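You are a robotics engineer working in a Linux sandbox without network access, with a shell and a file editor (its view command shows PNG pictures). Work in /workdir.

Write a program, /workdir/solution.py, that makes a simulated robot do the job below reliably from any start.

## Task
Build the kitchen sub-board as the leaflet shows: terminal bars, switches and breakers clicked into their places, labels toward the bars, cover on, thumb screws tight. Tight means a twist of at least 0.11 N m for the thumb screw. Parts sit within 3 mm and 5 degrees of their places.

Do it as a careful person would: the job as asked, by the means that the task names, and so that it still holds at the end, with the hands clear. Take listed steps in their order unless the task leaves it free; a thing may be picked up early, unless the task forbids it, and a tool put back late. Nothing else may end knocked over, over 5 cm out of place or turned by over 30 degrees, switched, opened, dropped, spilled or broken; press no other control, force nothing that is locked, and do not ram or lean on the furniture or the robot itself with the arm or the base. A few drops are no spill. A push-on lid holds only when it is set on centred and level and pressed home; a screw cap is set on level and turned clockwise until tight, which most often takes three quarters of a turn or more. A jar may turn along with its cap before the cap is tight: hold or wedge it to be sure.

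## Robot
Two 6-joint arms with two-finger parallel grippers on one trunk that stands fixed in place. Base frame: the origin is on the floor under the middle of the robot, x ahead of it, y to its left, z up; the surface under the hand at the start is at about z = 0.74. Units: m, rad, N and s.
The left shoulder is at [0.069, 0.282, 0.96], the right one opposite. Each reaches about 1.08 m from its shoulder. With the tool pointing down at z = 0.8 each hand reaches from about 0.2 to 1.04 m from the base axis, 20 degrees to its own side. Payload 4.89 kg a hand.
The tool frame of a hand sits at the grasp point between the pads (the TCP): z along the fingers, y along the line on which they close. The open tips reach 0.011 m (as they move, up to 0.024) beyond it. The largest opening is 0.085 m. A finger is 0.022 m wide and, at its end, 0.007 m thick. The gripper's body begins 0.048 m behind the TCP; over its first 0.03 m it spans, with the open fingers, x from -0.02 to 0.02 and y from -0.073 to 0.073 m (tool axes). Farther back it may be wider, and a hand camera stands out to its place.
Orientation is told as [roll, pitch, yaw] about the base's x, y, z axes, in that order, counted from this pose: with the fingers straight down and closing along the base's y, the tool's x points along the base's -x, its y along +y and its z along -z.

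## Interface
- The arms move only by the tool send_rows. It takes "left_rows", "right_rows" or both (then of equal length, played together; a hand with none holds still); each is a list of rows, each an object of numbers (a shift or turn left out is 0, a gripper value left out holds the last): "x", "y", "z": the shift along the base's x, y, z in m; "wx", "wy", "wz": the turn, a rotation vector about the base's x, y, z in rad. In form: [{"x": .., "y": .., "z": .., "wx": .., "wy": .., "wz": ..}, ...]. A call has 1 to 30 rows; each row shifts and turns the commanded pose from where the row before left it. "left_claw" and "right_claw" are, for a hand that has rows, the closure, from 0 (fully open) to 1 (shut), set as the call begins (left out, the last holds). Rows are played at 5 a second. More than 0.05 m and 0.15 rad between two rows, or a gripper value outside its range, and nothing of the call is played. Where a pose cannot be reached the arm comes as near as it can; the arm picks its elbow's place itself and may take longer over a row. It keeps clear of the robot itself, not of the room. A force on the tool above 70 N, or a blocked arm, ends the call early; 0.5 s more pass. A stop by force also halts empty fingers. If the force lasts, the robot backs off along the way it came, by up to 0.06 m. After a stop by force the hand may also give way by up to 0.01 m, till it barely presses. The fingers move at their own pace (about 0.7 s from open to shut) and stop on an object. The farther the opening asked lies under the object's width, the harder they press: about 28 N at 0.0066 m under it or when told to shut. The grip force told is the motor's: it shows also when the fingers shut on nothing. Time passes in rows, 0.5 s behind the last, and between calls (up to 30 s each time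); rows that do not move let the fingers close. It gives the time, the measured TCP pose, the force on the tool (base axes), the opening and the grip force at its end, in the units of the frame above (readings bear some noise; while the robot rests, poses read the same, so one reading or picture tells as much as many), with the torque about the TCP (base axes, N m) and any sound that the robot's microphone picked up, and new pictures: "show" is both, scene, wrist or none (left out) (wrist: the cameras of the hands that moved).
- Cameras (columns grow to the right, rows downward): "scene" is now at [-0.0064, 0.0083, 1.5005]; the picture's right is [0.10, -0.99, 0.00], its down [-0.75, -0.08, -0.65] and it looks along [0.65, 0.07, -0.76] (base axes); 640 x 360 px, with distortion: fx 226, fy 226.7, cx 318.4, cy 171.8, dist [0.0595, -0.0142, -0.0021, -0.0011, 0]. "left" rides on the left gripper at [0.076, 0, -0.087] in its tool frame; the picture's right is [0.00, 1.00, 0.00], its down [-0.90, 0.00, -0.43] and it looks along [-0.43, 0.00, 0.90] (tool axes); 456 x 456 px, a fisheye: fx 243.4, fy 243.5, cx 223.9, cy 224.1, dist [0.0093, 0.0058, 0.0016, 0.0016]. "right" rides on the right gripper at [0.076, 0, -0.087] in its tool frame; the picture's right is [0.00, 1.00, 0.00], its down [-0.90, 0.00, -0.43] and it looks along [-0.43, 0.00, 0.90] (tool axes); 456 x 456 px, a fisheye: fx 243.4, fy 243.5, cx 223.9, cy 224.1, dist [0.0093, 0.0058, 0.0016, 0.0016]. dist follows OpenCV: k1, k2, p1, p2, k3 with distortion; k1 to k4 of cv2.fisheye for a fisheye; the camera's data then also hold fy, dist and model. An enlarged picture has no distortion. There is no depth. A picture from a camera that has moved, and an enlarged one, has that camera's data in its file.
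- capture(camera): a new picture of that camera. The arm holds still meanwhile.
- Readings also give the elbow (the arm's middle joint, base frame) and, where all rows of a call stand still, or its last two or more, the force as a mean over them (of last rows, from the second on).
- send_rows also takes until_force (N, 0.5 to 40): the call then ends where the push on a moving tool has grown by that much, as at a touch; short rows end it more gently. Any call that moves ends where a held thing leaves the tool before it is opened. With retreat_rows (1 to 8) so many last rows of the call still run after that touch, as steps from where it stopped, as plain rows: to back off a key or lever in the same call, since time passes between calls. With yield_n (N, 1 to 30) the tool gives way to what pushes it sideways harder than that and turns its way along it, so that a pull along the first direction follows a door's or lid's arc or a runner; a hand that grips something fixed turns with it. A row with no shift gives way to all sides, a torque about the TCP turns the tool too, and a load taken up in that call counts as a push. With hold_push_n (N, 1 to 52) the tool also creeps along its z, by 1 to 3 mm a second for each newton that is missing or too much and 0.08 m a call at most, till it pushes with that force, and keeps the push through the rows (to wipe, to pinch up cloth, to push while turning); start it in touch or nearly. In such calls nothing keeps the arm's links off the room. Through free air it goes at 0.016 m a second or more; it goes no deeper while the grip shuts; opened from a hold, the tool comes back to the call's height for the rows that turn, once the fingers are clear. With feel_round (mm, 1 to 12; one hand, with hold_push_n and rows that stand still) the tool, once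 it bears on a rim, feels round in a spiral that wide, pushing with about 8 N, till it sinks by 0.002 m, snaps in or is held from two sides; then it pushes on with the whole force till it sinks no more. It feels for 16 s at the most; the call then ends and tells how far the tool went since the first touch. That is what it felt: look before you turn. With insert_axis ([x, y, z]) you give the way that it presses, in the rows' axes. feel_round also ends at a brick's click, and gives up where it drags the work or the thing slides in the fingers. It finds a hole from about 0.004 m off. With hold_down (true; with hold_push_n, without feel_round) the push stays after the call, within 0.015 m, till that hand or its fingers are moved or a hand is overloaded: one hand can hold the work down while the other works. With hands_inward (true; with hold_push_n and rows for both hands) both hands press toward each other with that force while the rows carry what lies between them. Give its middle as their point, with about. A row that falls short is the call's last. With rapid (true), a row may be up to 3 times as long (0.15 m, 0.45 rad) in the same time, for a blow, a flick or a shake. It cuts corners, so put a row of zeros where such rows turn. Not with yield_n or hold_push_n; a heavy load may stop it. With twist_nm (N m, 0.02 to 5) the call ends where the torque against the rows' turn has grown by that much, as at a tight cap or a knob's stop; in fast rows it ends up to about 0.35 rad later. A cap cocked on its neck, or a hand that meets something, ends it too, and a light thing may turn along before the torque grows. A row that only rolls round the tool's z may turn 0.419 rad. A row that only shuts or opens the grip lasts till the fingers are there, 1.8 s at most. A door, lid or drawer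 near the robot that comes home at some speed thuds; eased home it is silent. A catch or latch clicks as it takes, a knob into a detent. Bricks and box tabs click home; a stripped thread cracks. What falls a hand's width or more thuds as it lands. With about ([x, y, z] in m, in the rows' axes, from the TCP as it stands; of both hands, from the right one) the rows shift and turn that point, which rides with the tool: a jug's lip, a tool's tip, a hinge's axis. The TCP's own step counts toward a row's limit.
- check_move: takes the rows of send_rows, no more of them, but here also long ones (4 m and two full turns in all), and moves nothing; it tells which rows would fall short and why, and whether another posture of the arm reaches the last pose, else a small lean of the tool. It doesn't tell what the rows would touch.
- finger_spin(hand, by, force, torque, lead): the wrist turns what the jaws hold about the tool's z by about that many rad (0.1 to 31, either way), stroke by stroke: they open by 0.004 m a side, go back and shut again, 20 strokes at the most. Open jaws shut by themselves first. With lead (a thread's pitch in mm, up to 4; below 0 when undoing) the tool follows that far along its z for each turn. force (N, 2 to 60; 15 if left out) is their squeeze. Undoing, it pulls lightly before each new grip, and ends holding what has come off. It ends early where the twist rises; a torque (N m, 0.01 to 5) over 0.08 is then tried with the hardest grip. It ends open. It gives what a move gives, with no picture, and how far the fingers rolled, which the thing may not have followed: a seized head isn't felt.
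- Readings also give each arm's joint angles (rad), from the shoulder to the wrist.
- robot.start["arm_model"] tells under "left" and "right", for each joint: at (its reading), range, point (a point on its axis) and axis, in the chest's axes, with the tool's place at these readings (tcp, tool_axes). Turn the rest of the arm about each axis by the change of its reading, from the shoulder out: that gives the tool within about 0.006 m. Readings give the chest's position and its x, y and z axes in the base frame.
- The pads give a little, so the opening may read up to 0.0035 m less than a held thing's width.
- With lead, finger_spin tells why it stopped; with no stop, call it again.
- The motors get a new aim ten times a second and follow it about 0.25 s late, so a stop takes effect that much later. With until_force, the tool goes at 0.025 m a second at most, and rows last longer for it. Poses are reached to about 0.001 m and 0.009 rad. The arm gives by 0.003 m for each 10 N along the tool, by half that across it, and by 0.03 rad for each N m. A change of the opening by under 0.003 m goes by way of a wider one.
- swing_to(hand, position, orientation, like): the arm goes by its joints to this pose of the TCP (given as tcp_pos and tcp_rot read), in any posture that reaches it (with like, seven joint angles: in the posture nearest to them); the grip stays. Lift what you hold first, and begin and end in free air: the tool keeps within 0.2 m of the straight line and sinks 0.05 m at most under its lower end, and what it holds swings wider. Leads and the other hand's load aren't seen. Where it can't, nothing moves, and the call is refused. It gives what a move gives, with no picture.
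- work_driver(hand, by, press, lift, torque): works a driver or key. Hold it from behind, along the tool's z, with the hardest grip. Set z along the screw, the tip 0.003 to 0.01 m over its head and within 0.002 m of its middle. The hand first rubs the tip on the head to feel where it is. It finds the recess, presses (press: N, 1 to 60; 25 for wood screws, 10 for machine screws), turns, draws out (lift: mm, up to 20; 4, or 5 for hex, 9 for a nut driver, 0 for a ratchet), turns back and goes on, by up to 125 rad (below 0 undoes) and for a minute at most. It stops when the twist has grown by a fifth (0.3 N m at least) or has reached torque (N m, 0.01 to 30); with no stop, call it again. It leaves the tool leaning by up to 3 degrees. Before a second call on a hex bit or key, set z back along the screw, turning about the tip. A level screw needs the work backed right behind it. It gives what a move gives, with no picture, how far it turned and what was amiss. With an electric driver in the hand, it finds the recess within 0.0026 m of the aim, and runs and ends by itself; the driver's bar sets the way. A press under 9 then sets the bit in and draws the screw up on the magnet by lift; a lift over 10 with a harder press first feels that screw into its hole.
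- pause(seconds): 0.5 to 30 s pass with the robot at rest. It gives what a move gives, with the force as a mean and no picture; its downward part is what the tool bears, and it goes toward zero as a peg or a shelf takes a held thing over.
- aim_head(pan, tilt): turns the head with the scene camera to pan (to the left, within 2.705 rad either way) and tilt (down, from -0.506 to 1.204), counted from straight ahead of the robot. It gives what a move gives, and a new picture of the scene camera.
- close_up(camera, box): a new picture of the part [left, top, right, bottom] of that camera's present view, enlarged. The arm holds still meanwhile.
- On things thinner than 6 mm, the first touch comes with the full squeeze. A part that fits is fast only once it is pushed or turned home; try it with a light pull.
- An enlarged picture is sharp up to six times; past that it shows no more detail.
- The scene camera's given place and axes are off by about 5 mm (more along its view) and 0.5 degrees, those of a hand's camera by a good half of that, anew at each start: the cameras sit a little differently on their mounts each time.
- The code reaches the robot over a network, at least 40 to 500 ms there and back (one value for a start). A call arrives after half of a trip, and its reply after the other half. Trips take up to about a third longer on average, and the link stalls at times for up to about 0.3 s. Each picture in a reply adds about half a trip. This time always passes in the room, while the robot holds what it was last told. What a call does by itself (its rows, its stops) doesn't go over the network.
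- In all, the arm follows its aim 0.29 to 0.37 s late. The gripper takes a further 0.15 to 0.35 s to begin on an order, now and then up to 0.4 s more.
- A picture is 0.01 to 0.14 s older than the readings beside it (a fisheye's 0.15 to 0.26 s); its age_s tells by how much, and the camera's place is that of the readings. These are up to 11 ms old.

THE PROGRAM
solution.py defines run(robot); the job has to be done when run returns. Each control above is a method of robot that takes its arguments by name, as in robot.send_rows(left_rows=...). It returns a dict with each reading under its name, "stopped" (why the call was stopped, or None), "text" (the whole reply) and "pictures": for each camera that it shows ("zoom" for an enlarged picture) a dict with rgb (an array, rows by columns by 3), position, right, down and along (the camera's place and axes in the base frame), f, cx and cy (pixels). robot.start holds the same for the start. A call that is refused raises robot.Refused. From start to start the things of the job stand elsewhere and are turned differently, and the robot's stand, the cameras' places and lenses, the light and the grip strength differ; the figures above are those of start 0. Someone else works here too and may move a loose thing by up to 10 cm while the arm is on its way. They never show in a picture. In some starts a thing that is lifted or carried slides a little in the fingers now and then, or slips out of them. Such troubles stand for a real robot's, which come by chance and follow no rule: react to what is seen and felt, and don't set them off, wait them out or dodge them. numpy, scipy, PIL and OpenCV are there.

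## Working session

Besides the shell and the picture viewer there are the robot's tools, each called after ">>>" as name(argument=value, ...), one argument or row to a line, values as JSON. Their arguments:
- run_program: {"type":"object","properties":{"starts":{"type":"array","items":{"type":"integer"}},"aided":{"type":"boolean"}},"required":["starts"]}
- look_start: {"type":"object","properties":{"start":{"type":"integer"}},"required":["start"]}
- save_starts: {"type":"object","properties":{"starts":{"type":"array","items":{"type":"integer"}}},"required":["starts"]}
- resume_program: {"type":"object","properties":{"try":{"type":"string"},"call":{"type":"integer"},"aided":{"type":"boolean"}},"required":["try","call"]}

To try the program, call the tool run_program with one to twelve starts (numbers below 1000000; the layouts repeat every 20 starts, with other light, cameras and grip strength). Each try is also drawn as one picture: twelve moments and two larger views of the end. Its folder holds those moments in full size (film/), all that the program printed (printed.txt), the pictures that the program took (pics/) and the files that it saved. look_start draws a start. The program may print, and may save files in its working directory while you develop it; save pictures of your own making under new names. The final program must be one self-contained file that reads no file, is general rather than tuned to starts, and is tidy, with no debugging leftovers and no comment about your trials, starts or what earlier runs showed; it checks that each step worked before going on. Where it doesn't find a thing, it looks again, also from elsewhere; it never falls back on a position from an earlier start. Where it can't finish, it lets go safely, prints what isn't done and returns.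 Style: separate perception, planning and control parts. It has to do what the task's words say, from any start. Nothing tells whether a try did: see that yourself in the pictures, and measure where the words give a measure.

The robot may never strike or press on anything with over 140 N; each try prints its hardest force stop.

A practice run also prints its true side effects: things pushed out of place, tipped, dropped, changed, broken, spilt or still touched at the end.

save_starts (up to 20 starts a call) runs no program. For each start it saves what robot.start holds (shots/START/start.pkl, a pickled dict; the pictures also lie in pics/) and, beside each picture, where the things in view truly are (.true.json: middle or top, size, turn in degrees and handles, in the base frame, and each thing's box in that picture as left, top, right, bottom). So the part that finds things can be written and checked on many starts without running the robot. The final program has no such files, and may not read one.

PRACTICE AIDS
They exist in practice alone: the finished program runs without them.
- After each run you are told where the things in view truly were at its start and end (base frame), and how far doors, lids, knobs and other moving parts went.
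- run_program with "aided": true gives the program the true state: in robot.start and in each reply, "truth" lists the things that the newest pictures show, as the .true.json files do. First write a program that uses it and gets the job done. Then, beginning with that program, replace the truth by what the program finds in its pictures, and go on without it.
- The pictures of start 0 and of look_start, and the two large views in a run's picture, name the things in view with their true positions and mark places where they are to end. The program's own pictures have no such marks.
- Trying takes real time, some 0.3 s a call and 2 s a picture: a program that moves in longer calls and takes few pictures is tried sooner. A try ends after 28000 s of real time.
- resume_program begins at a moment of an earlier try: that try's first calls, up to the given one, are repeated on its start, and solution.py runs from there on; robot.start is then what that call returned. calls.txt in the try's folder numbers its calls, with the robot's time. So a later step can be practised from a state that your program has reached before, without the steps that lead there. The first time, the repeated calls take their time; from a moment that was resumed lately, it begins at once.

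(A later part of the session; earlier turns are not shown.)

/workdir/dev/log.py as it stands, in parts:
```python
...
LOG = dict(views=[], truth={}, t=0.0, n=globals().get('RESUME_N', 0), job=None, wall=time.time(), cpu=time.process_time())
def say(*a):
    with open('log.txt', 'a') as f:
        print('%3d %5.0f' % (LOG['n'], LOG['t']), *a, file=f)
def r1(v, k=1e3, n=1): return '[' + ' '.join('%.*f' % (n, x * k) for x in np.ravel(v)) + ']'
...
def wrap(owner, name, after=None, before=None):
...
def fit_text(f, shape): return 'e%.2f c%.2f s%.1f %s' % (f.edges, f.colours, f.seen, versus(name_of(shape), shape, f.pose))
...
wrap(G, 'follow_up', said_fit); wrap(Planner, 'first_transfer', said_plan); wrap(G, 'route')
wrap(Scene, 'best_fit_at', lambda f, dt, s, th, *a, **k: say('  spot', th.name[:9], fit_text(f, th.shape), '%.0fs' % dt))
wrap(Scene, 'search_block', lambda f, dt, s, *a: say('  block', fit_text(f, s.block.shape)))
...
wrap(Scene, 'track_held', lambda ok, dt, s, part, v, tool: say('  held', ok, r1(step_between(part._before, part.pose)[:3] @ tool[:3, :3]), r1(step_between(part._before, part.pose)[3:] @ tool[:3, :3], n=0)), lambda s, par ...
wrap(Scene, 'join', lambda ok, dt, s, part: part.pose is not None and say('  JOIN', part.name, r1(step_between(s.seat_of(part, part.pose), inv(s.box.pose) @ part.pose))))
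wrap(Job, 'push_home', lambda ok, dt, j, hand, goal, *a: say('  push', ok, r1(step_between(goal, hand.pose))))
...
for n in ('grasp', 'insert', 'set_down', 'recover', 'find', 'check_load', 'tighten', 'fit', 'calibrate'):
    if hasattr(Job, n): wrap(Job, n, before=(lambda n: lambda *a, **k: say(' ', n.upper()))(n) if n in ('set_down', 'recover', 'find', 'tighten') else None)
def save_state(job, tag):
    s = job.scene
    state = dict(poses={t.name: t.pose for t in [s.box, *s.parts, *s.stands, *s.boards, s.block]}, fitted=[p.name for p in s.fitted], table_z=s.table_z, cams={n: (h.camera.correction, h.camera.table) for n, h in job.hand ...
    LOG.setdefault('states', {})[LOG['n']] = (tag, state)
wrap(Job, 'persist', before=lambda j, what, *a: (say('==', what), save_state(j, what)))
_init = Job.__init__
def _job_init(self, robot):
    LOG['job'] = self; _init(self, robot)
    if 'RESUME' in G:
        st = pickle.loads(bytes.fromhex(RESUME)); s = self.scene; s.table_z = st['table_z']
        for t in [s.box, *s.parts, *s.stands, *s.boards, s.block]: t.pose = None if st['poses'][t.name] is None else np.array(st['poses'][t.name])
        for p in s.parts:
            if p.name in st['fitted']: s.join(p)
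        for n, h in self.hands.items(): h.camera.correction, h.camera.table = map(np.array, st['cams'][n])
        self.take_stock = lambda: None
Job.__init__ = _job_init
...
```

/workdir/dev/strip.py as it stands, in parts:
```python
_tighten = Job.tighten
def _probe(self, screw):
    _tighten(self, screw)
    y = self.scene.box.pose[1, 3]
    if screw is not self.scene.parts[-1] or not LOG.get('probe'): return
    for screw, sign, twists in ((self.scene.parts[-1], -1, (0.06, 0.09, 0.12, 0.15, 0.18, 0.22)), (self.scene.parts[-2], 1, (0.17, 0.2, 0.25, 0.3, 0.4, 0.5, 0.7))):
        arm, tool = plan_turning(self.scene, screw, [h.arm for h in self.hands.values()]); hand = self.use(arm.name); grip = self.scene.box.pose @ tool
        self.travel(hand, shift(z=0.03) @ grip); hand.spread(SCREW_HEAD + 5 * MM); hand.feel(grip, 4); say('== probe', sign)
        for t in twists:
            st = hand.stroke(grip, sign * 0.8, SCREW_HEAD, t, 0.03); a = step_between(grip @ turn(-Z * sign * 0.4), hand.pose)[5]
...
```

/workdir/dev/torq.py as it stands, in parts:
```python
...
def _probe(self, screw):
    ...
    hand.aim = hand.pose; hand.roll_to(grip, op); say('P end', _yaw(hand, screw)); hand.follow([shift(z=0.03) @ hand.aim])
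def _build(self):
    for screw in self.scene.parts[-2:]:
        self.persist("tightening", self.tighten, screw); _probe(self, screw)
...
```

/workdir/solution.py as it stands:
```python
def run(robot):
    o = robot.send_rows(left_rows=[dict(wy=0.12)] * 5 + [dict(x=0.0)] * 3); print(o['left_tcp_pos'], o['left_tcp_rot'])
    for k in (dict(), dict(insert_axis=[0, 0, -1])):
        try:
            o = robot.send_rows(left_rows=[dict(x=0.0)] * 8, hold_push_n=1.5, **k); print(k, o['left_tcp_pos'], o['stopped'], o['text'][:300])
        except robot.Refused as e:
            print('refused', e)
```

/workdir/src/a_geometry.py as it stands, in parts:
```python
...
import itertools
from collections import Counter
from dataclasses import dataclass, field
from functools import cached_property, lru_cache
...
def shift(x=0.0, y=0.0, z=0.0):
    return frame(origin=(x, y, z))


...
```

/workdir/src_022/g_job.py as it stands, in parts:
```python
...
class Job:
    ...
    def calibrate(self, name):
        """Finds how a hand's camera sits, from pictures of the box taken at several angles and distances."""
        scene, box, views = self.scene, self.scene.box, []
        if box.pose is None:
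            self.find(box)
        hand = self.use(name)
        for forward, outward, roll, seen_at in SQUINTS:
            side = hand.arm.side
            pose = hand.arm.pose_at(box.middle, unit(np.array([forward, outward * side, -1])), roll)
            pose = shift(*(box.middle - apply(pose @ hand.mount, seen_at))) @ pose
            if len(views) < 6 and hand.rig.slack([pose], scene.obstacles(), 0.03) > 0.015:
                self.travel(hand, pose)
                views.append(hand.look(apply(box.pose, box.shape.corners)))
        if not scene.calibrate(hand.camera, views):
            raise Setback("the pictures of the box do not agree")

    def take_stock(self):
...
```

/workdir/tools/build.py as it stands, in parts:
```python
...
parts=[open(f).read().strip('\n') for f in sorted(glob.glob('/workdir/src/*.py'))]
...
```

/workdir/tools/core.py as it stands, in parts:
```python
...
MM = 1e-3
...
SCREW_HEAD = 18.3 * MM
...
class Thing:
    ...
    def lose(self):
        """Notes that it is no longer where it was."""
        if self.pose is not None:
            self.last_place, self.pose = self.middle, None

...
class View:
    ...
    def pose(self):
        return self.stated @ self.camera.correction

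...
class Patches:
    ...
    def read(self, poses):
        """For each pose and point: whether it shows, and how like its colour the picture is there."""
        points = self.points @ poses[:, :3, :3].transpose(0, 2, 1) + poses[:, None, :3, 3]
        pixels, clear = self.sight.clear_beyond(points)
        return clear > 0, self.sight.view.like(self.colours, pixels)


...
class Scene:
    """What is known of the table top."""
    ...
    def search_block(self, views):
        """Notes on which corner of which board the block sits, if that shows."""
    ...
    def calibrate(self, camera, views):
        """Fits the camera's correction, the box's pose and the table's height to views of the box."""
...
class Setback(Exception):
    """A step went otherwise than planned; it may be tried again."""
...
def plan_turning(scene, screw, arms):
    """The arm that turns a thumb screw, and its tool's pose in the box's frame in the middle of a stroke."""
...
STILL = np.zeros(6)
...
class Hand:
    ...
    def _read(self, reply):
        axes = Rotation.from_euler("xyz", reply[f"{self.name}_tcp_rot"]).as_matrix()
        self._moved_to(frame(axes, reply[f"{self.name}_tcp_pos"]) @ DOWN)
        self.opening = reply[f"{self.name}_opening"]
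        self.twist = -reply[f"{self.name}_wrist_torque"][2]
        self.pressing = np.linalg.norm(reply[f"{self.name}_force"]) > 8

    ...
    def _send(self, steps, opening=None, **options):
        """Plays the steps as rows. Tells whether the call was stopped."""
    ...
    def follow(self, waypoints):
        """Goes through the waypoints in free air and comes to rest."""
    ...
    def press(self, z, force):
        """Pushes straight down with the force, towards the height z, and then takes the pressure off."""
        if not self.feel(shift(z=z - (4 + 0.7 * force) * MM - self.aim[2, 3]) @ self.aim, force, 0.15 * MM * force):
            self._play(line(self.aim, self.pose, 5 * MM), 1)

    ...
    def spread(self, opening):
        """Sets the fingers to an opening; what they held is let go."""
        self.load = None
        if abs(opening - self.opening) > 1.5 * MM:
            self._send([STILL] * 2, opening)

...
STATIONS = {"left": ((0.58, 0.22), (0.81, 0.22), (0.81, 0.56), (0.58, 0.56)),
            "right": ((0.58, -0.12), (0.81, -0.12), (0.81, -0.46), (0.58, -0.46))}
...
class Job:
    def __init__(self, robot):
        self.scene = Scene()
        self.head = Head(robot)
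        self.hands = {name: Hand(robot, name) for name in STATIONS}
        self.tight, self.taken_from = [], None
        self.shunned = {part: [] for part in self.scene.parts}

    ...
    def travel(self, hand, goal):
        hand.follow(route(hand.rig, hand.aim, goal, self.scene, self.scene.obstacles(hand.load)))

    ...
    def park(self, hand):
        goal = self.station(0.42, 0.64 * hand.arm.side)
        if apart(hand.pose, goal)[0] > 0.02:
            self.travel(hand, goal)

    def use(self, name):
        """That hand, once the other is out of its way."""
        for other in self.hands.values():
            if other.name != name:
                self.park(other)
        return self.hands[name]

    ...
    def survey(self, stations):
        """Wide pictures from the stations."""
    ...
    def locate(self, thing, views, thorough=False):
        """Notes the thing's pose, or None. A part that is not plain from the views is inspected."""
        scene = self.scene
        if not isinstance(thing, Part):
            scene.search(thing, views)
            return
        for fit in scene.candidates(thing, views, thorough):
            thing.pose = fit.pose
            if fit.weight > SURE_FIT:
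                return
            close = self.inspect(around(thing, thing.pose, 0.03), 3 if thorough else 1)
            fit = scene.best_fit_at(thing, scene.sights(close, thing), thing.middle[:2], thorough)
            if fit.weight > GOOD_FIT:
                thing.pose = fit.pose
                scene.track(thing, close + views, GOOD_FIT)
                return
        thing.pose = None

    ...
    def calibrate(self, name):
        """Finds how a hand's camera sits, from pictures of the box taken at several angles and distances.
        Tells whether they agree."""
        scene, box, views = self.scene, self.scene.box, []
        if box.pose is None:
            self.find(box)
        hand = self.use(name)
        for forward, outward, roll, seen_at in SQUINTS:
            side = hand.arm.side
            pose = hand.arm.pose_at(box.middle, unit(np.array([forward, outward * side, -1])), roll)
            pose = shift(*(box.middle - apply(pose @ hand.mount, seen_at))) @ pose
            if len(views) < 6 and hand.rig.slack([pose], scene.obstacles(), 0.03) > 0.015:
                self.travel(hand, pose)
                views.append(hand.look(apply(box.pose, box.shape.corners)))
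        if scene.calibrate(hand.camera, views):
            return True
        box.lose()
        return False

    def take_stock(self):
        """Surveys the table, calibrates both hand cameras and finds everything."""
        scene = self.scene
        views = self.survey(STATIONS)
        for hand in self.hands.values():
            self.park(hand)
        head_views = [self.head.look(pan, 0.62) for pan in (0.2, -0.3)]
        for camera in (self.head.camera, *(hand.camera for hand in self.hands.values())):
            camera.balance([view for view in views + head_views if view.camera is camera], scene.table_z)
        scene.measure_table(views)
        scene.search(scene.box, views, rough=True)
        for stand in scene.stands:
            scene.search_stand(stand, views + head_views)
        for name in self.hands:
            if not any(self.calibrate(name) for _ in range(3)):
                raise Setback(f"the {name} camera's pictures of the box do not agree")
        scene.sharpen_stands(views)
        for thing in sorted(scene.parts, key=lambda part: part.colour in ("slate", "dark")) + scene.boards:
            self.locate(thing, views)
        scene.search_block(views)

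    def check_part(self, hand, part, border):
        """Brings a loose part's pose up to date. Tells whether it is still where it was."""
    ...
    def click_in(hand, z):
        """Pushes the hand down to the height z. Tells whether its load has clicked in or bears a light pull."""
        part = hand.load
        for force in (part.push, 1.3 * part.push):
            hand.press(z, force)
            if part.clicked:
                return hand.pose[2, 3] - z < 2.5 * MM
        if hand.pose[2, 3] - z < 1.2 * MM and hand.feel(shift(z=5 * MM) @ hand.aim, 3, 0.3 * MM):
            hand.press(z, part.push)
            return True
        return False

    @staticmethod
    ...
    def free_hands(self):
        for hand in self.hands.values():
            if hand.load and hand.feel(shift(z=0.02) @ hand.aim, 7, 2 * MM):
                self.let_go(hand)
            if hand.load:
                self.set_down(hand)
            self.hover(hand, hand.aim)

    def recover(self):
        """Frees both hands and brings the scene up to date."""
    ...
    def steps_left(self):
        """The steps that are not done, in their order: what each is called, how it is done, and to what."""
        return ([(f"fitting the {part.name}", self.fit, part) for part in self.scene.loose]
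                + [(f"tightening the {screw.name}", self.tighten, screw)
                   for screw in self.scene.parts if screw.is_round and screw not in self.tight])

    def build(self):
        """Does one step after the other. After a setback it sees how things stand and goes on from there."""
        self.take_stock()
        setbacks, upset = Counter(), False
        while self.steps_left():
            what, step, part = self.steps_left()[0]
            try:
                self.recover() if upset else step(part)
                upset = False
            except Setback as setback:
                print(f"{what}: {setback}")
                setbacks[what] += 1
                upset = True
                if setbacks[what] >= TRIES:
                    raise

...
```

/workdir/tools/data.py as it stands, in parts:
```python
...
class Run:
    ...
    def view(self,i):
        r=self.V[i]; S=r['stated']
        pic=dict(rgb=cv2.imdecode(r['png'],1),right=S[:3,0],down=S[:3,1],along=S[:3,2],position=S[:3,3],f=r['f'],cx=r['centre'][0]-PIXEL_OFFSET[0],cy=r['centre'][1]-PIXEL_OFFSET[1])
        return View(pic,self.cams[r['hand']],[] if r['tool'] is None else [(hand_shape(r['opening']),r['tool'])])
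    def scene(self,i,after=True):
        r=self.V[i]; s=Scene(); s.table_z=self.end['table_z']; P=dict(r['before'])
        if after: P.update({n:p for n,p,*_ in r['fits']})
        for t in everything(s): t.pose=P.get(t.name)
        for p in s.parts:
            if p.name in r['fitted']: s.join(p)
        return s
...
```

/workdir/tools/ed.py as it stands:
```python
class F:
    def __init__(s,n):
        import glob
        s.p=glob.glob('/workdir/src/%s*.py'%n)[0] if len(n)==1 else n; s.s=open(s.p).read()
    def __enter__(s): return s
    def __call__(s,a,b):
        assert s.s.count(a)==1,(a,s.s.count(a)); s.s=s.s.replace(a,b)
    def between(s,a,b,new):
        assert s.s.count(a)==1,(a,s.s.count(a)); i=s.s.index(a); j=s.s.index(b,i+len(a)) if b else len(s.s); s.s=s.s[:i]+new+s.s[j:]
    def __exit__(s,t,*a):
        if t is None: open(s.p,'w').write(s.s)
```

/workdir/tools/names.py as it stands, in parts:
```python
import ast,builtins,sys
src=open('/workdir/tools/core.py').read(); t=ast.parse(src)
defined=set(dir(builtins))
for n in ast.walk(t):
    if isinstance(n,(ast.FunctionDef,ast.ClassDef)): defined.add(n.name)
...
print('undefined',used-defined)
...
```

```bash
cd /workdir; export OMP_NUM_THREADS=1 OPENBLAS_NUM_THREADS=1; PYTHONPATH=tools python - <<'E'
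from ed import F
with F('g') as r:
    r('''        self.take_stock()
        setbacks, upset = Counter(), False
        while self.steps_left():
            what, step, part = self.steps_left()[0]
            try:
                self.recover() if upset else step(part)
                upset = False
''','''        setbacks, upset = Counter(), False
        while self.steps_left():
            what, step, part = self.steps_left()[0]
            try:
                if not self.has_stock:
                    self.take_stock()
                elif upset:
                    self.recover()
                else:
                    step(part)
                upset = False
''')
    r('''            if not any(self.calibrate(name) for _ in range(3)):
                raise Setback(f"the {name} camera's pictures of the box do not agree")
''','''            self.calibrate(name)
''')
    r('''        if scene.calibrate(hand.camera, views):
            return True
        box.lose()
        return False
''','''        if not scene.calibrate(hand.camera, views):
            raise Setback("the pictures of the box do not agree")
''')
    r('''taken at several angles and distances.
        Tells whether they agree."""''','''taken at several angles and distances."""''')
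    r('''        scene = self.scene
        views = self.survey(STATIONS)
        for hand in self.hands.values():
            self.park(hand)
''','''        scene = self.scene = Scene()
        views = self.survey(STATIONS)
        for hand in self.hands.values():
            self.park(hand)
''')
    r("        scene.search_block(views)\n","        scene.search_block(views)\n        self.has_stock = True\n")
    r("        self.tight, self.taken_from = [], None\n        self.shunned = {part: [] for part in self.scene.parts}",
      "        self.has_stock = False\n        self.tight = []                     # the thumb screws that have taken the twist\n        self.shunned = defaultdict(list)    # for each part, the tool poses at which grasps have failed\n        self.taken_from = None              # where the part in the hand lay")
    r("""            hand.press(z, part.push)
            return True
        return False
""","""            hand.press(z, part.push)
            part.clicked = True
        return part.clicked
""")
    r("{setback}\")\n\ndef run","{setback}\")\n\n\ndef run")
with F('a') as r:
    r("import Counter\n","import Counter, defaultdict\n")
with F('f') as r:
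    r('''        self.twist = -reply[f"{self.name}_wrist_torque"][2]\n''','')
with F('dev/log.py') as r:
    r("wrap(Job, 'persist', before=lambda j, what, *a: (say('==', what), save_state(j, what)))",
      "for n in ('fit', 'tighten'): wrap(Job, n, before=(lambda n: lambda j, p: (say('==', n.replace('fit', 'fitt') + 'ing the', p.name), save_state(j, n + ' ' + p.name)))(n))\nwrap(Job, 'recover', lambda r, dt, j: say('  recovered; loose', [p.name[:5] for p in j.scene.loose]))\nwrap(Planner, 'first_transfer', before=lambda *a: save_state(LOG['job'], 'plan'))")
    r("if n in ('set_down', 'recover', 'find', 'tighten') else None)","if n in ('set_down', 'recover', 'find') else None)")
    r("lambda *a, **k: say(' ', n.upper())","lambda *a, **k: say(' ', n.upper(), getattr(a[-1], 'name', ''))")
    r("lambda ok, dt, s, part: part.pose is not None and say('  JOIN'","lambda ok, dt, s, part: part.pose is not None and say('  JOIN'")
    r("        self.take_stock = lambda: None","        self.has_stock = True")
    r("lambda f, dt, s, th, *a, **k: say('  spot', th.name[:9], fit_text(f, th.shape), '%.0fs' % dt)","lambda f, dt, s, th, sights, spot, thorough=False, *a, **k: say('  spot', th.name[:9], 'T' * thorough, r1(spot, n=0), 'v%d-%d' % (min(x.view.number for x in sights), max(x.view.number for x in sights)), fit_text(f, th.shape), '%.0fs' % dt)")
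E
python - <<'E'
s=open('/workdir/dev/torq.py').read()
s=s[:s.index('def _build')]+'''_tighten = Job.tighten
def _tighten_probe(self, screw):
    _tighten(self, screw)
    if LOG.get('probe') and screw is self.scene.parts[-1]:
        for s in self.scene.parts[:-3:-1]:
            arm, tool = plan_turning(self.scene, s, [h.arm for h in self.hands.values()]); hand = self.use(arm.name)
            self.travel(hand, shift(z=0.03) @ self.scene.box.pose @ tool); hand.spread(SCREW_HEAD + 5 * MM); _probe(self, s)
Job.tighten = _tighten_probe
'''
open('/workdir/dev/torq.py','w').write(s)
open('/workdir/dev/drop.py','w').write('''_hover = Job.hover
DROPPED = {}
def _hover_drop(self, hand, pose):
    _hover(self, hand, pose)
    part = hand.load
    if part and not LOG.get('probe') and part.name not in DROPPED and np.hypot(*(part.middle - self.scene.box.middle)[:2]) < 0.11 and abs(hand.aim[2, 3] - pose[2, 3]) > 0.03:
        DROPPED[part.name] = True
        if RNG.random() < 0.4:
            dx, dy = RNG.normal(0, 0.035, 2)
            hand.follow([shift(dx, dy, 0) @ hand.aim]); say('!! DROP', part.name, r1(part.middle, n=0))
            hand.spread(hand.width + 0.008); hand._send([STILL] * 4); part.lose()
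            raise Setback('dropped on purpose')
Job.hover = _hover_drop
_steps = Job.steps_left
SKIP = []
Job.steps_left = lambda self: [s for s in _steps(self) if s[2].name not in SKIP]
_build0 = Job.build
def _build_skip(self):
    while self.steps_left():
        try: _build0(self)
        except Setback:
            p = self.steps_left()[0][2]; say('!! SKIP', p.name); print('SKIP', p.name); SKIP.append(p.name)
            if p.mouth or len(SKIP) > 1: return
            if p.pose is None: p.last_place = None
            self.free_hands()
Job.build = _build_skip
_run3 = run
def run(robot):
    global RNG
    t = next(k for k in robot.start['truth'] if 'back box' in k['name'])
    RNG = np.random.default_rng(int(robot.start['pictures']['scene']['rgb'].sum()))
    LOG['probe'] = any(abs(t['centre'][0] - x) < 0.002 and abs(t['centre'][1] - y) < 0.002 for x, y in PROBES)
    _run3(robot)
PROBES = [(0.554, 0.074), (0.553, 0.068)]
''')
E
python tools/build.py log torq drop && python tools/names.py; cd tools; cat tplan.py | head -30; cat tsearch.py | head -30
```

```text
undefined set()
unused []
long []
from data import *
OTHER={0:(1.1,-.362),1:(1.1,-.362),10:(1.15,-.461),12:(1.15,-.262),6:(1.1,-.362)}
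arms=[Arm('left'),Arm('right')]
def layout(k):
    d=glob.glob('/workdir/runs/0*_start%d'%(100+k))[0]; P=pickle.load(open(d+'/found.pkl','rb')); s=Scene()
    log,truth,start=pickle.load(open(d+'/log.pkl','rb')); T={t['name']:t for t in truth}
    for t in everything(s): t.pose=P[t.name]
    T.setdefault('spares box leaflet',dict(centre=[*OTHER.get(k,(0,0)),0.8725],yaw=0))
    for st,n in zip(s.stands,('sub-board leaflet','spares box leaflet')): st.pose=true_pose(st,T[n])
    return s
def check_routes(s,p,plan):
    a=plan.arm; ob=s.obstacles(); home=shift(0.42,0.64*a.side,1.09)@DOWN; ready=p.pose@plan.tool@shift(z=-standoff(p,plan.tool,plan.opening))
    rig=Rig(a,0.085); top=perch(rig,ready,s,ob); route(rig,home,top,s,ob); route(Rig(a,plan.opening),top,ready,s,ob)
    rig=Rig(a,plan.width,p.shape.solids(2*MM).at(inv(plan.tool))); ob=s.obstacles(p); up=shift(z=0.025)@p.pose@plan.tool
    top=perch(rig,plan.target@plan.tool,s,ob); route(rig,up,top,s,ob)
    if not plan.to_seat: route(rig,top,shift(z=0.015)@plan.target@plan.tool,s,ob)
def solve(s,p,verbose=False):
    out=[]; 
    for i in range(4):
        t0=time.time()
        try: plan=Planner(s,p,arms).first_transfer(()); dt=time.time()-t0; check_routes(s,p,plan)
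        except Setback as e: out.append('!! %s %.0fs'%(e,time.time()-t0)); return False,out
        t=p.pose@plan.tool
        out.append('%s%s w%.0f/%.0f l%.1f/%.1f c%.1f %.0fs'%(plan.arm.name[0],'' if plan.to_seat else ' DOWN%s up%.0f'%(np.round(plan.target[:2,3],2),plan.target[2,2]),plan.width*1e3,plan.opening*1e3,lean(t),lean(plan.target@plan.tool),plan.cost,dt))
        p.pose=plan.target
        if plan.to_seat: return True,out
    return False,out
if __name__=='__main__':
  for k in map(int,sys.argv[1:]):
    s=layout(k); t0=time.time(); lines=[]
from data import *
def report(th,fit,T,dt):
    t=T.get(th.name); pose=fit.pose
    for k in('screw','board'):
        if th.name.endswith(k) and pose is not None: t=min((T[n] for n in T if n.endswith(k)),key=lambda t:np.linalg.norm(t['centre']-pose[:3,3]))
    s='%-12s e%.2f c%.2f s%.1f %2.0fs'%(th.name[:12],fit.edges,fit.colours,fit.seen,dt); bad=pose is None
    if pose is not None:
        m=apply(pose,th.shape.middle); yaw=np.degrees(np.arctan2(pose[1,0],pose[0,0])); tilt=np.degrees(np.arccos(np.clip(pose[2,2],-1,1)))
        if t:
            p=360/th.symmetry; dy=(yaw-t['yaw']+p/2)%p-p/2; d=(m-t['centre'])*1000
            s+=' d %s yaw %+.0f tilt %.0f/%d'%(np.round(d).astype(int),dy,tilt,t['tilt'])
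            bad=np.linalg.norm(d)>(20 if 'stand' in th.name else 6) or (abs(dy)>6 and th.symmetry<3 and t['tilt']<45) or abs(tilt-t['tilt'])>15
        else: s+=' at %s yaw %.0f'%(np.round(m,3).tolist(),yaw)
    return s,bad
def go(d,verbose):
    views,cams,T=load(d); s=Scene(); out=[]; t00=time.time()
    P=pickle.load(open(d+'/stand.pkl','rb')); T['other stand']=dict(centre=apply(P,s.stands[1].shape.middle),yaw=0,tilt=0)
    wrist=views[:8]
    def show(th,fit,t0):
        line,bad=report(th,fit,T,time.time()-t0)
        if verbose or bad or fit.weight<0.45: out.append(('!' if bad else ' ')+line)
        return bad
    def find(th,vs,**k):
        t0=time.time(); show(th,s.search(th,vs,**k),t0)
    s.measure_table(wrist); cs={h:c.correction for h,c in cams.items()}
    for c in cams.values(): c.correction=frame()
    find(s.box,wrist,rough=True)
    for st in s.stands: find(st,views,rough=True)
    for h in cs: cams[h].correction=cs[h]
    s.box.pose=true_pose(s.box,T['back box'])
```

```bash
cd /workdir; ls; wc -l src/*.py dev/*.py; cat tools/build.py
```

```text
M5.pkl
dev
pics
runs
shots
solution.py
src
src_019
src_022
start0
tab.txt
tools
view
   233 src/a_geometry.py
   188 src/b_models.py
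   380 src/c_perception.py
   292 src/d_scene.py
   395 src/e_planning.py
   167 src/f_control.py
   449 src/g_job.py
    18 dev/arm1.py
    35 dev/cov1.py
    31 dev/cov2.py
    34 dev/drop.py
   107 dev/log.py
    18 dev/reach.py
     2 dev/res.py
    20 dev/strip.py
    27 dev/survey0.py
    34 dev/torq.py
  2430 total
import glob,sys
"""build.py [dev files...] : joins src/*.py (and dev/<name>.py) into solution.py"""
parts=[open(f).read().strip('\n') for f in sorted(glob.glob('/workdir/src/*.py'))]
core='\n\n\n'.join(parts)+'\n'
open('/workdir/tools/core.py','w').write(core)
extra=''.join('\n\n'+open(f'/workdir/dev/{n}.py').read() for n in sys.argv[1:] if n!='-')
if '-' not in sys.argv: open('/workdir/solution.py','w').write(core+extra)
compile(core+extra,'solution.py','exec')
```

```bash
cd /workdir; cat src/a_geometry.py src/b_models.py
```

```text
"""Builds the kitchen sub-board: terminal bars, switches, breakers, cover and thumb screws.

The file has five parts: geometry, models of the things, perception, planning and control.
The job at its end joins them. Poses are 4 x 4 matrices, lengths are in metres unless a
table says millimetres.
"""
import itertools
from collections import Counter, defaultdict
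from dataclasses import dataclass, field
from functools import cached_property, lru_cache

import cv2
import numpy as np
from scipy import ndimage, optimize
from scipy.spatial.transform import Rotation

# ======================================================================================
# Geometry
# ======================================================================================

MM = 1e-3
X, Y, Z = np.eye(3)


def frame(axes=None, origin=(0, 0, 0)):
    pose = np.eye(4)
    if axes is not None:
        pose[:3, :3] = axes
    pose[:3, 3] = origin
    return pose


def shift(x=0.0, y=0.0, z=0.0):
    return frame(origin=(x, y, z))


def turn(vector):
    return frame(Rotation.from_rotvec(vector).as_matrix())


def inv(pose):
    return frame(pose[:3, :3].T, -pose[:3, :3].T @ pose[:3, 3])


def apply(pose, points):
    return np.asarray(points) @ pose[:3, :3].T + pose[:3, 3]


def unit(vectors):
    return vectors / (np.linalg.norm(vectors, axis=-1, keepdims=True) + 1e-12)


def nudge(pose, step):
    """The pose shifted by step[:3] and turned about its own origin by step[3:], in outer axes."""
    return frame(turn(step[3:])[:3, :3] @ pose[:3, :3], pose[:3, 3] + step[:3])


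def step_between(start, end):
    """The step for which nudge(start, step) is end."""
    spin = Rotation.from_matrix(end[:3, :3] @ start[:3, :3].T).as_rotvec()
    return np.r_[end[:3, 3] - start[:3, 3], spin]


def apart(one, other):
    """Distance and angle between two poses."""
    step = step_between(one, other)
    return np.linalg.norm(step[:3]), np.linalg.norm(step[3:])


def swing(start, end):
    """The least turn that takes one direction to another."""
    axis = np.cross(start, end)
    if np.linalg.norm(axis) < 1e-9:
        axis = np.cross(start, Y if abs(start[1]) < 0.9 else X)
    return turn(unit(axis) * angle_between(start, end))


def angle_between(one, other):
    return np.arctan2(np.linalg.norm(np.cross(one, other)), np.dot(one, other))


def line(start, end, length=0.045, angle=0.14):
    """Poses on the straight way from start (left out) to end, no farther apart than given."""
    step = step_between(start, end)
    count = int(max(np.linalg.norm(step[:3]) / length, np.linalg.norm(step[3:]) / angle)) + 1
    return [nudge(start, step * k / count) for k in range(1, count + 1)]


@dataclass
class Solids:
    """Boxes in any attitude, each with the margin that is to stay free around it."""
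    poses: np.ndarray
    half: np.ndarray
    margin: np.ndarray

    @staticmethod
    def joined(many):
        return Solids(*(np.concatenate([getattr(s, key) for s in many]) for key in ("poses", "half", "margin")))

    def at(self, poses):
        """A copy of the boxes at each of the poses."""
        poses = np.reshape(poses, (-1, 1, 4, 4))
        return Solids((poses @ self.poses).reshape(-1, 4, 4), np.tile(self.half, (len(poses), 1)),
                      np.tile(self.margin, len(poses)))

    def slack(self, other, enough=0.01):
        """The least room that is left between the two sets beyond their margins, up to enough."""
        reach, other_reach = (np.einsum("nij,nj->ni", np.abs(s.poses[:, :3, :3]), s.half) + s.margin[:, None]
                              for s in (self, other))
        offset = self.poses[:, None, :3, 3] - other.poses[:, :3, 3]
        i, j = np.nonzero((np.abs(offset) - reach[:, None] - other_reach).max(2) < enough)
        mine, theirs = self.poses[i, :3, :3], other.poses[j, :3, :3]
        a, b = mine.transpose(0, 2, 1), theirs.transpose(0, 2, 1)
        ways = unit(np.concatenate([a, b, np.cross(a[:, :, None], b[:, None]).reshape(-1, 9, 3)], 1))
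        gaps = (np.abs(ways @ offset[i, j, :, None]) - np.abs(ways @ mine) @ self.half[i, :, None]
                - np.abs(ways @ theirs) @ other.half[j, :, None])[..., 0]
        gaps = np.where(np.linalg.norm(ways, axis=2) > 0.99, gaps, -np.inf).max(1)
        return (gaps - self.margin[i] - other.margin[j]).min(initial=enough)


class Shape:
    """A rigid thing made of blocks (x0, x1, y0, y1, z0, z1, colour) and upright rods
    (x, y, radius, z0, z1, colour), given in millimetres. Its edges are sampled at spacing,
    but for those of the vague blocks, whose places are known only roughly."""

    def __init__(self, blocks=(), rods=(), spacing=2.0, vague=()):
        self.pieces = list(blocks), list(rods), list(vague)
        blocks = [*blocks, *vague]
        self.colours = np.array([p[-1] for p in (*blocks, *rods)] + ["nothing"])
        self.spacing = spacing * MM
        self.blocks = np.sort(np.array([b[:6] for b in blocks], float).reshape(-1, 3, 2)) * MM
        self.rods = np.array([r[:5] for r in rods], float).reshape(-1, 5) * MM
        around_rods = [[(x - r, x + r), (y - r, y + r), (z0, z1)] for x, y, r, z0, z1 in self.rods]
        self.spans = np.r_[self.blocks, np.reshape(around_rods, (-1, 3, 2))]
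        self.corners = np.array([corner for span in self.spans for corner in itertools.product(*span)])
        self.middle = (self.corners.min(0) + self.corners.max(0)) / 2
        self.radius = np.linalg.norm(self.corners - self.middle, axis=1).max()

    def with_part(self, shape, pose, loosely):
        """This shape with another joined to it, not turned. Of one that sits loosely, the blocks are vague."""
        blocks, rods, vague = map(list, self.pieces)
        x, y, z = pose[:3, 3] / MM
        (vague if loosely else blocks).extend((*np.add(b[:6], (x, x, y, y, z, z)), b[6]) for b in shape.pieces[0])
        rods.extend((*np.add(r[:5], (x, y, 0, z, z)), r[5]) for r in shape.pieces[1])
        return Shape(blocks, rods, self.spacing / MM, vague)

    def solids(self, margin=0.0):
        poses = np.array([shift(*span.mean(1)) for span in self.spans])
        return Solids(poses, np.diff(self.spans)[..., 0] / 2, np.broadcast_to(margin, len(poses)))

    def cast(self, eye, rays):
        """For each ray: how far it runs, which piece it meets (-1: none) and on which side."""
        rate = 1 / np.where(np.abs(rays) < 1e-12, 1e-12, rays)
        entry = np.zeros((len(rays), len(self.blocks)))
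        leave, side = entry + np.inf, entry.astype(int) - 1
        for axis in range(3):
            one, two = (rate[:, axis, None] * (self.blocks[:, axis, k] - eye[axis]) for k in (0, 1))
            near = np.minimum(one, two)
            side[near > entry] = axis
            entry, leave = np.maximum(entry, near), np.minimum(leave, np.maximum(one, two))
        depth = np.where((entry < leave) & (side >= 0), entry, np.inf)
        if len(self.rods):
            off = eye[:2] - self.rods[:, :2]
            a = (rays[:, :2] ** 2).sum(1)[:, None] + 1e-15
            b = rays[:, :2] @ off.T
            square = b * b - a * ((off ** 2).sum(1) - self.rods[:, 2] ** 2)
            root = np.sqrt(np.maximum(square, 0))
            one, two = ((self.rods[:, k] - eye[2]) * rate[:, 2:] for k in (3, 4))
            cap, wall = np.minimum(one, two), (-b - root) / a
            entry = np.maximum(cap, wall)
            met = (square > 0) & (entry > 0) & (entry < np.minimum((root - b) / a, np.maximum(one, two)))
            depth = np.c_[depth, np.where(met, entry, np.inf)]
            side = np.c_[side, np.where(cap > wall, 2, 3)]
        piece, ray = depth.argmin(1), np.arange(len(rays))
        depth = depth[ray, piece]
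        return depth, np.where(np.isfinite(depth), piece, -1), side[ray, piece]

    def _stations(self, start, end):
        count = int((end - start) / self.spacing)
        return start + (np.arange(count) + 0.5) / max(count, 1) * (end - start)

    @cached_property
    def _fixed_edges(self):
        rows = []
        for span, axis in itertools.product(self.blocks[:len(self.pieces[0])], range(3)):
            along, one, two = np.roll(span, -axis, 0)
            for point in itertools.product(self._stations(*along), one, two):
                rows.append([*np.roll(point, axis), *np.eye(3)[axis]])
        for x, y, radius, *ends in self.rods:
            count = max(12, int(2 * np.pi * radius / self.spacing))
            for z, angle in itertools.product(ends, np.arange(count) * 2 * np.pi / count):
                cos, sin = np.cos(angle), np.sin(angle)
                rows.append([x + radius * cos, y + radius * sin, z, -sin, cos, 0])
        return np.array(rows)

    def edges(self, eye):
        """Points on all edges and on the rods' outlines as seen from eye, and their directions."""
        rows = []
        for x, y, radius, z0, z1 in self.rods:
            facing = np.arctan2(eye[1] - y, eye[0] - x)
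            spread = np.arccos(min(1.0, radius / (np.hypot(eye[0] - x, eye[1] - y) + 1e-9)))
            for angle, z in itertools.product((facing - spread, facing + spread), self._stations(z0, z1)):
                rows.append([x + radius * np.cos(angle), y + radius * np.sin(angle), z, *Z])
        rows = np.r_[self._fixed_edges, np.reshape(rows, (-1, 6))]
        return rows[:, :3], rows[:, 3:]


class Card(Shape):
    """A thing made of flat convex panels (corners, front colour, back colour). The blocks only enclose it."""

    def __init__(self, panels, blocks, spacing):
        super().__init__(blocks, spacing=spacing)
        self.panels = [np.array(panel[0], float) * MM for panel in panels]
        self.colours = np.array([colour for panel in panels for colour in panel[1:]] + ["nothing"])
        self.corners = np.concatenate(self.panels)

    def cast(self, eye, rays):
        depth, piece = np.full(len(rays), np.inf), np.full(len(rays), -1)
        for index, corners in enumerate(self.panels):
            sides = np.roll(corners, -1, 0) - corners
            normal = unit(np.cross(*sides[:2]))
            inward, height = np.cross(normal, sides), (eye - corners[0]) @ normal
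            run = -height / (rays @ normal + 1e-12)
            met = ((eye + run[:, None] * rays) @ inward.T > (corners * inward).sum(1)).all(1)
            met &= (run > 0) & (run < depth)
            depth[met], piece[met] = run[met], 2 * index + (height < 0)
        return depth, piece, piece

    @cached_property
    def _fixed_edges(self):
        return np.array([[*(start + run * unit(end - start)), *unit(end - start)]
                         for corners in self.panels for start, end in zip(corners, np.roll(corners, -1, 0))
                         for run in self._stations(0, np.linalg.norm(end - start))])
# ======================================================================================
# Models of the things and of the hand (millimetres, z up from a thing's underside)
# ======================================================================================

RAIL_Y, BARS_Y, POST_X = -14, 55, 96
FLOOR_Z, POST_Z = 24, 70.7
COVER_Z, COVER_TOP = 35, 38
SCREW_HEAD = 18.3 * MM


@dataclass(eq=False)
class Thing:
    """Something on the table. Its pose is None while it is not known."""
    name: str
    shape: Shape
    colour: str                 # by which it is looked for
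    ups: tuple = (Z,)           # own directions that point up in its usual resting poses
    symmetry: int = 1           # turns about z in which it looks the same
    margin: float = 0.0         # room to be kept around it
    pose: np.ndarray = None
    last_place: np.ndarray = None

    def lose(self):
        """Notes that it is no longer where it was."""
        if self.pose is not None:
            self.last_place, self.pose = self.middle, None

    @property
    def spins(self):
        """The turns after which it looks the same."""
        return [turn(Z * 2 * np.pi * k / self.symmetry) for k in range(self.symmetry)]

    @property
    def is_round(self):
        return self.symmetry > 2

    @property
    def middle(self):
        return apply(self.pose, self.shape.middle)


@dataclass(eq=False)
class Part(Thing):
    """A thing that is to be fitted to the back box."""
    seat: np.ndarray = None     # its place in the box's frame
    lead_in: tuple = (0, 0, 0)  # from the seat to where the last push begins
    push: float = 0.0           # the force that takes it home
    mouth: float = 0.0          # for one that sits loosely: the height over its seat under which it is guided
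    lean: float = 0.55          # how far the hand may lean while fitting it
    pinches: tuple = ()         # (axis, block, cost): blocks that the pads may pinch along an axis
    rests: tuple = (Z,)         # own directions that may point up when it is set down, best first
    clicked: bool = False


def mirrored(blocks, axis):
    """The blocks and their mirror images across the plane x = 0 or y = 0."""
    signs = [-1 if k // 2 == axis else 1 for k in range(6)]
    return [*blocks, *((*np.multiply(b[:6], signs), b[6]) for b in blocks)]


def walls(x, y, thickness, z0, z1, colour):
    """Four walls, standing inside the rectangle with these half sides."""
    return (mirrored([(x - thickness, x, -y, y, z0, z1, colour)], 0)
            + mirrored([(thickness - x, x - thickness, y - thickness, y, z0, z1, colour)], 1))


def back_box():
    blocks = [(-130, 130, -95, 95, 0, 18, "board"), (-110, 110, -80, 80, 18, FLOOR_Z, "grey"),
              (-84, 84, RAIL_Y - 17.6, RAIL_Y + 17.6, FLOOR_Z, 29.8, "steel"),
              *walls(112, 82, 2.6, 18, 41, "grey")]
    for x, side in itertools.product(range(-72, 73, 18), (-1, 1)):
        blocks.append((x - 1.6, x + 1.6, RAIL_Y + 20 * side, RAIL_Y + 40 * side, FLOOR_Z, 30, "grey"))
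    for x, colour in ((-42, "blue"), (42, "green")):
        for end in (-1, 1):
            blocks.append((x + 30.6 * end, x + 33.5 * end, BARS_Y - 10.5, BARS_Y + 10.5, FLOOR_Z, 30.6, colour))
            blocks += [(x + 14 * end, x + 30.6 * end, BARS_Y + 7.6 * side, BARS_Y + 10.5 * side, FLOOR_Z, 30.6, colour)
                       for side in (-1, 1)]
    rods = [(x, RAIL_Y, radius, bottom, POST_Z + lift, colour) for x in (-POST_X, POST_X)
            for radius, bottom, lift, colour in ((7, FLOOR_Z, 0, "grey"), (4.4, 70, 0.05, "brass"),
                                                 (2.45, 70, 0.1, "dark"))]
    return Thing("back box", Shape(blocks, rods, spacing=3), "grey")


def switch(name, colour, x, half):
    """A main switch or trip switch (two ways wide) or a breaker (one way wide)."""
    poles = (-9, 9) if half > 9 else (0,)
    body = (-half, half, -40.8, 40.8, 6.8, 43.5, "white")
    nose = (-half, half, -22.3, 22.3, 43.5, 67.5, colour)
    label = half - (1.8 if half > 9 else 0.6)
    blocks = [body, nose, (2.3 - half, half - 2.3, -13.8, -7, 67.5, 75.2, "dark"),
              (-label, label, 6.1, 21.4, 67, 67.6, "label"),
              *mirrored([(pole - 6.3, pole + 6.3, 18.3, 39.6, 0, 6.8, "white") for pole in poles], 1)]
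    if colour == "slate":
        blocks.append((4, 13, -2, 4, 67.5, 70.7, "yellow"))
    rods = [(pole, y, 3.6, 43, 43.6, "steel") for pole in poles for y in (-32, 32)]
    return Part(name, Shape(blocks, rods), colour, ups=(Z, X, -X), seat=shift(x * MM, RAIL_Y * MM, FLOOR_Z * MM),
                lead_in=(2.5 * MM, 0, 10 * MM), push=22,
                pinches=((1, nose, 0), (0, (*body[:5], nose[5]), 1)), rests=(Z, X, -X, Y, -Y))


def terminal_bar(colour, x):
    body = (-29.8, 29.8, -6.9, 6.9, 0, 19, colour)
    shape = Shape([body, (-27, 27, -4, 4, 19, 25.1, "brass")],
                  [(8.62 * (k - 2.5), 0, 2.8, 25.1, 25.7, "steel") for k in range(6)], spacing=1.5)
    return Part(f"{colour} terminal bar", shape, colour, ups=(Z, Y), symmetry=2,
                seat=shift(x * MM, BARS_Y * MM, FLOOR_Z * MM), lead_in=(0, 0, 11 * MM), push=12,
                pinches=((1, body, 0), (0, body, 0.6), (2, (-24, 24, -4, 4, 0, 25.7), 1)), rests=(Z, Y, -Y))


def cover():
    strip = (-71.8, 71.8, 30.4, 43.7, COVER_TOP, 55, "label")
    plate = (COVER_TOP - 2, COVER_TOP, "white")
    blocks = [strip, (-72.7, 72.7, -86, -37.4, *plate), (-72.7, 72.7, 9.2, 86, *plate),
              *mirrored([(72.7, 116, -86, 86, *plate)], 0), *walls(116, 86, 2.8, 0, plate[0], "white")]
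    rods = [(x, RAIL_Y, 3.0, plate[0], COVER_TOP + 0.1, "dark") for x in (-POST_X, POST_X)]
    return Part("cover", Shape(blocks, rods, spacing=3), "white", seat=shift(z=COVER_Z * MM),
                lead_in=(0, 0, 27 * MM), push=2.5, mouth=18 * MM, lean=0.3, pinches=((1, strip, 0),))


def thumb_screw(name, x):
    rods = [(0, 0, 2.5, 0, 14, "steel"), (0, 0, 8, 14, 28, "dark"), (0, 0, 9.2, 15.5, 26.8, "dark")]
    return Part(name, Shape(rods=rods, spacing=1.0), "dark", ups=(Z, X, -Z), symmetry=12,
                seat=shift(x * MM, RAIL_Y * MM, (POST_Z - 6) * MM), lead_in=(0, 0, 13 * MM), push=2.5, mouth=7 * MM,
                lean=1.0, pinches=((1, (-6, 6, -9.2, 9.2, 15, 27), 0),), rests=(X, -X))


def parts_board(name):
    return Thing(name, Shape([(-125, 125, -150, 150, 0, 9, "board")], spacing=5), "board", symmetry=2, margin=1 * MM)


def screw_block():
    """The wooden block on one of the parts boards, in that board's frame."""
    return Thing("block", Shape([(-112, -6, 73, 104, 9, 27, "block")]), "block", margin=1 * MM)


def leaflet_stand(name, front):
    """A leaning sheet on a base plate, with two gussets behind it."""
    half, foot, slope, top, gusset = 210, 96.5, 0.51, 265, 180

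    def on_sheet(x, z):
        return x, slope * z - foot, z

    panels = [([on_sheet(-half, 0), on_sheet(half, 0), on_sheet(half, top), on_sheet(-half, top)], front, "paper"),
              ([(-half, -foot, 1), (half, -foot, 1), (half, foot, 1), (-half, foot, 1)], "paper", "paper"),
              *(([on_sheet(x, 0), (x, foot - 4, 0), on_sheet(x, gusset)], "paper", "paper") for x in (-126, 126))]
    blocks = [(-half, half, -foot, foot, 0, 3, "paper")]
    for z0, z1 in itertools.pairwise(np.linspace(0, top, 19)):
        blocks.append((-half, half, slope * z0 - foot, slope * z1 - foot, z0, z1, "paper"))
    for z0, z1 in itertools.pairwise(np.linspace(0, gusset, 9)):
        back = np.interp(z0, (0, gusset), (foot, slope * gusset - foot))
        blocks += mirrored([(125, 127, slope * z1 - foot, back, z0, z1, "paper")], 0)
    return Thing(name, Card(panels, blocks, spacing=8), "paper", margin=4 * MM)


def leaflet_parts():
    """The parts in the order of the leaflet's steps."""
    return [terminal_bar("blue", -42), terminal_bar("green", 42),
            switch("main switch", "red", -54, 17.4), switch("trip switch", "slate", -18, 17.4),
            switch("hob breaker", "purple", 9, 8.4), switch("oven breaker", "orange", 27, 8.4),
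            switch("socket breaker", "teal", 45, 8.4), switch("light breaker", "yellow", 63, 8.4),
            cover(), thumb_screw("first thumb screw", -POST_X), thumb_screw("second thumb screw", POST_X)]


WIDEST = 0.085
PAD_WIDTH, PAD_LENGTH = 0.022, 0.0375


def fingertip(opening):
    """How far the fingertips reach beyond the TCP."""
    return float(np.interp(opening, (0.02, 0.045, 0.06, WIDEST), (0.024, 0.022, 0.019, 0.011)))


@lru_cache(maxsize=None)
def _hand_shape(opening_mm):
    pad, tip = opening_mm / 2, fingertip(opening_mm * MM) / MM
    finger = [(-11, 11, pad, pad + 7, tip - 37.5, tip, "finger"),
              (-8, 8, pad + 7, pad + 13.5, tip - 40, tip - 5.5, "finger"),
              (-14, 14, pad, pad + 31, tip - 58, tip - 38, "link"),
              (-19.5, 19.5, min(pad, 20), max(pad + 31, 68), -92, tip - 58, "link")]
    body = [(-20, 20, -40, 40, -100, -46, "body"), (-38, 38, -38, 38, -190, -94, "body"),
            (-55, -29, -17, 17, -135, -77, "body"), (63, 100, -17, 17, -114, -76, "body"),
            (38, 75, -12, 12, -128, -98, "body")]
    return Shape(mirrored(finger, 1) + body)


def hand_shape(opening):
    """The gripper with its camera, in the tool's frame."""
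    return _hand_shape(round(opening / MM * 2) / 2)
```

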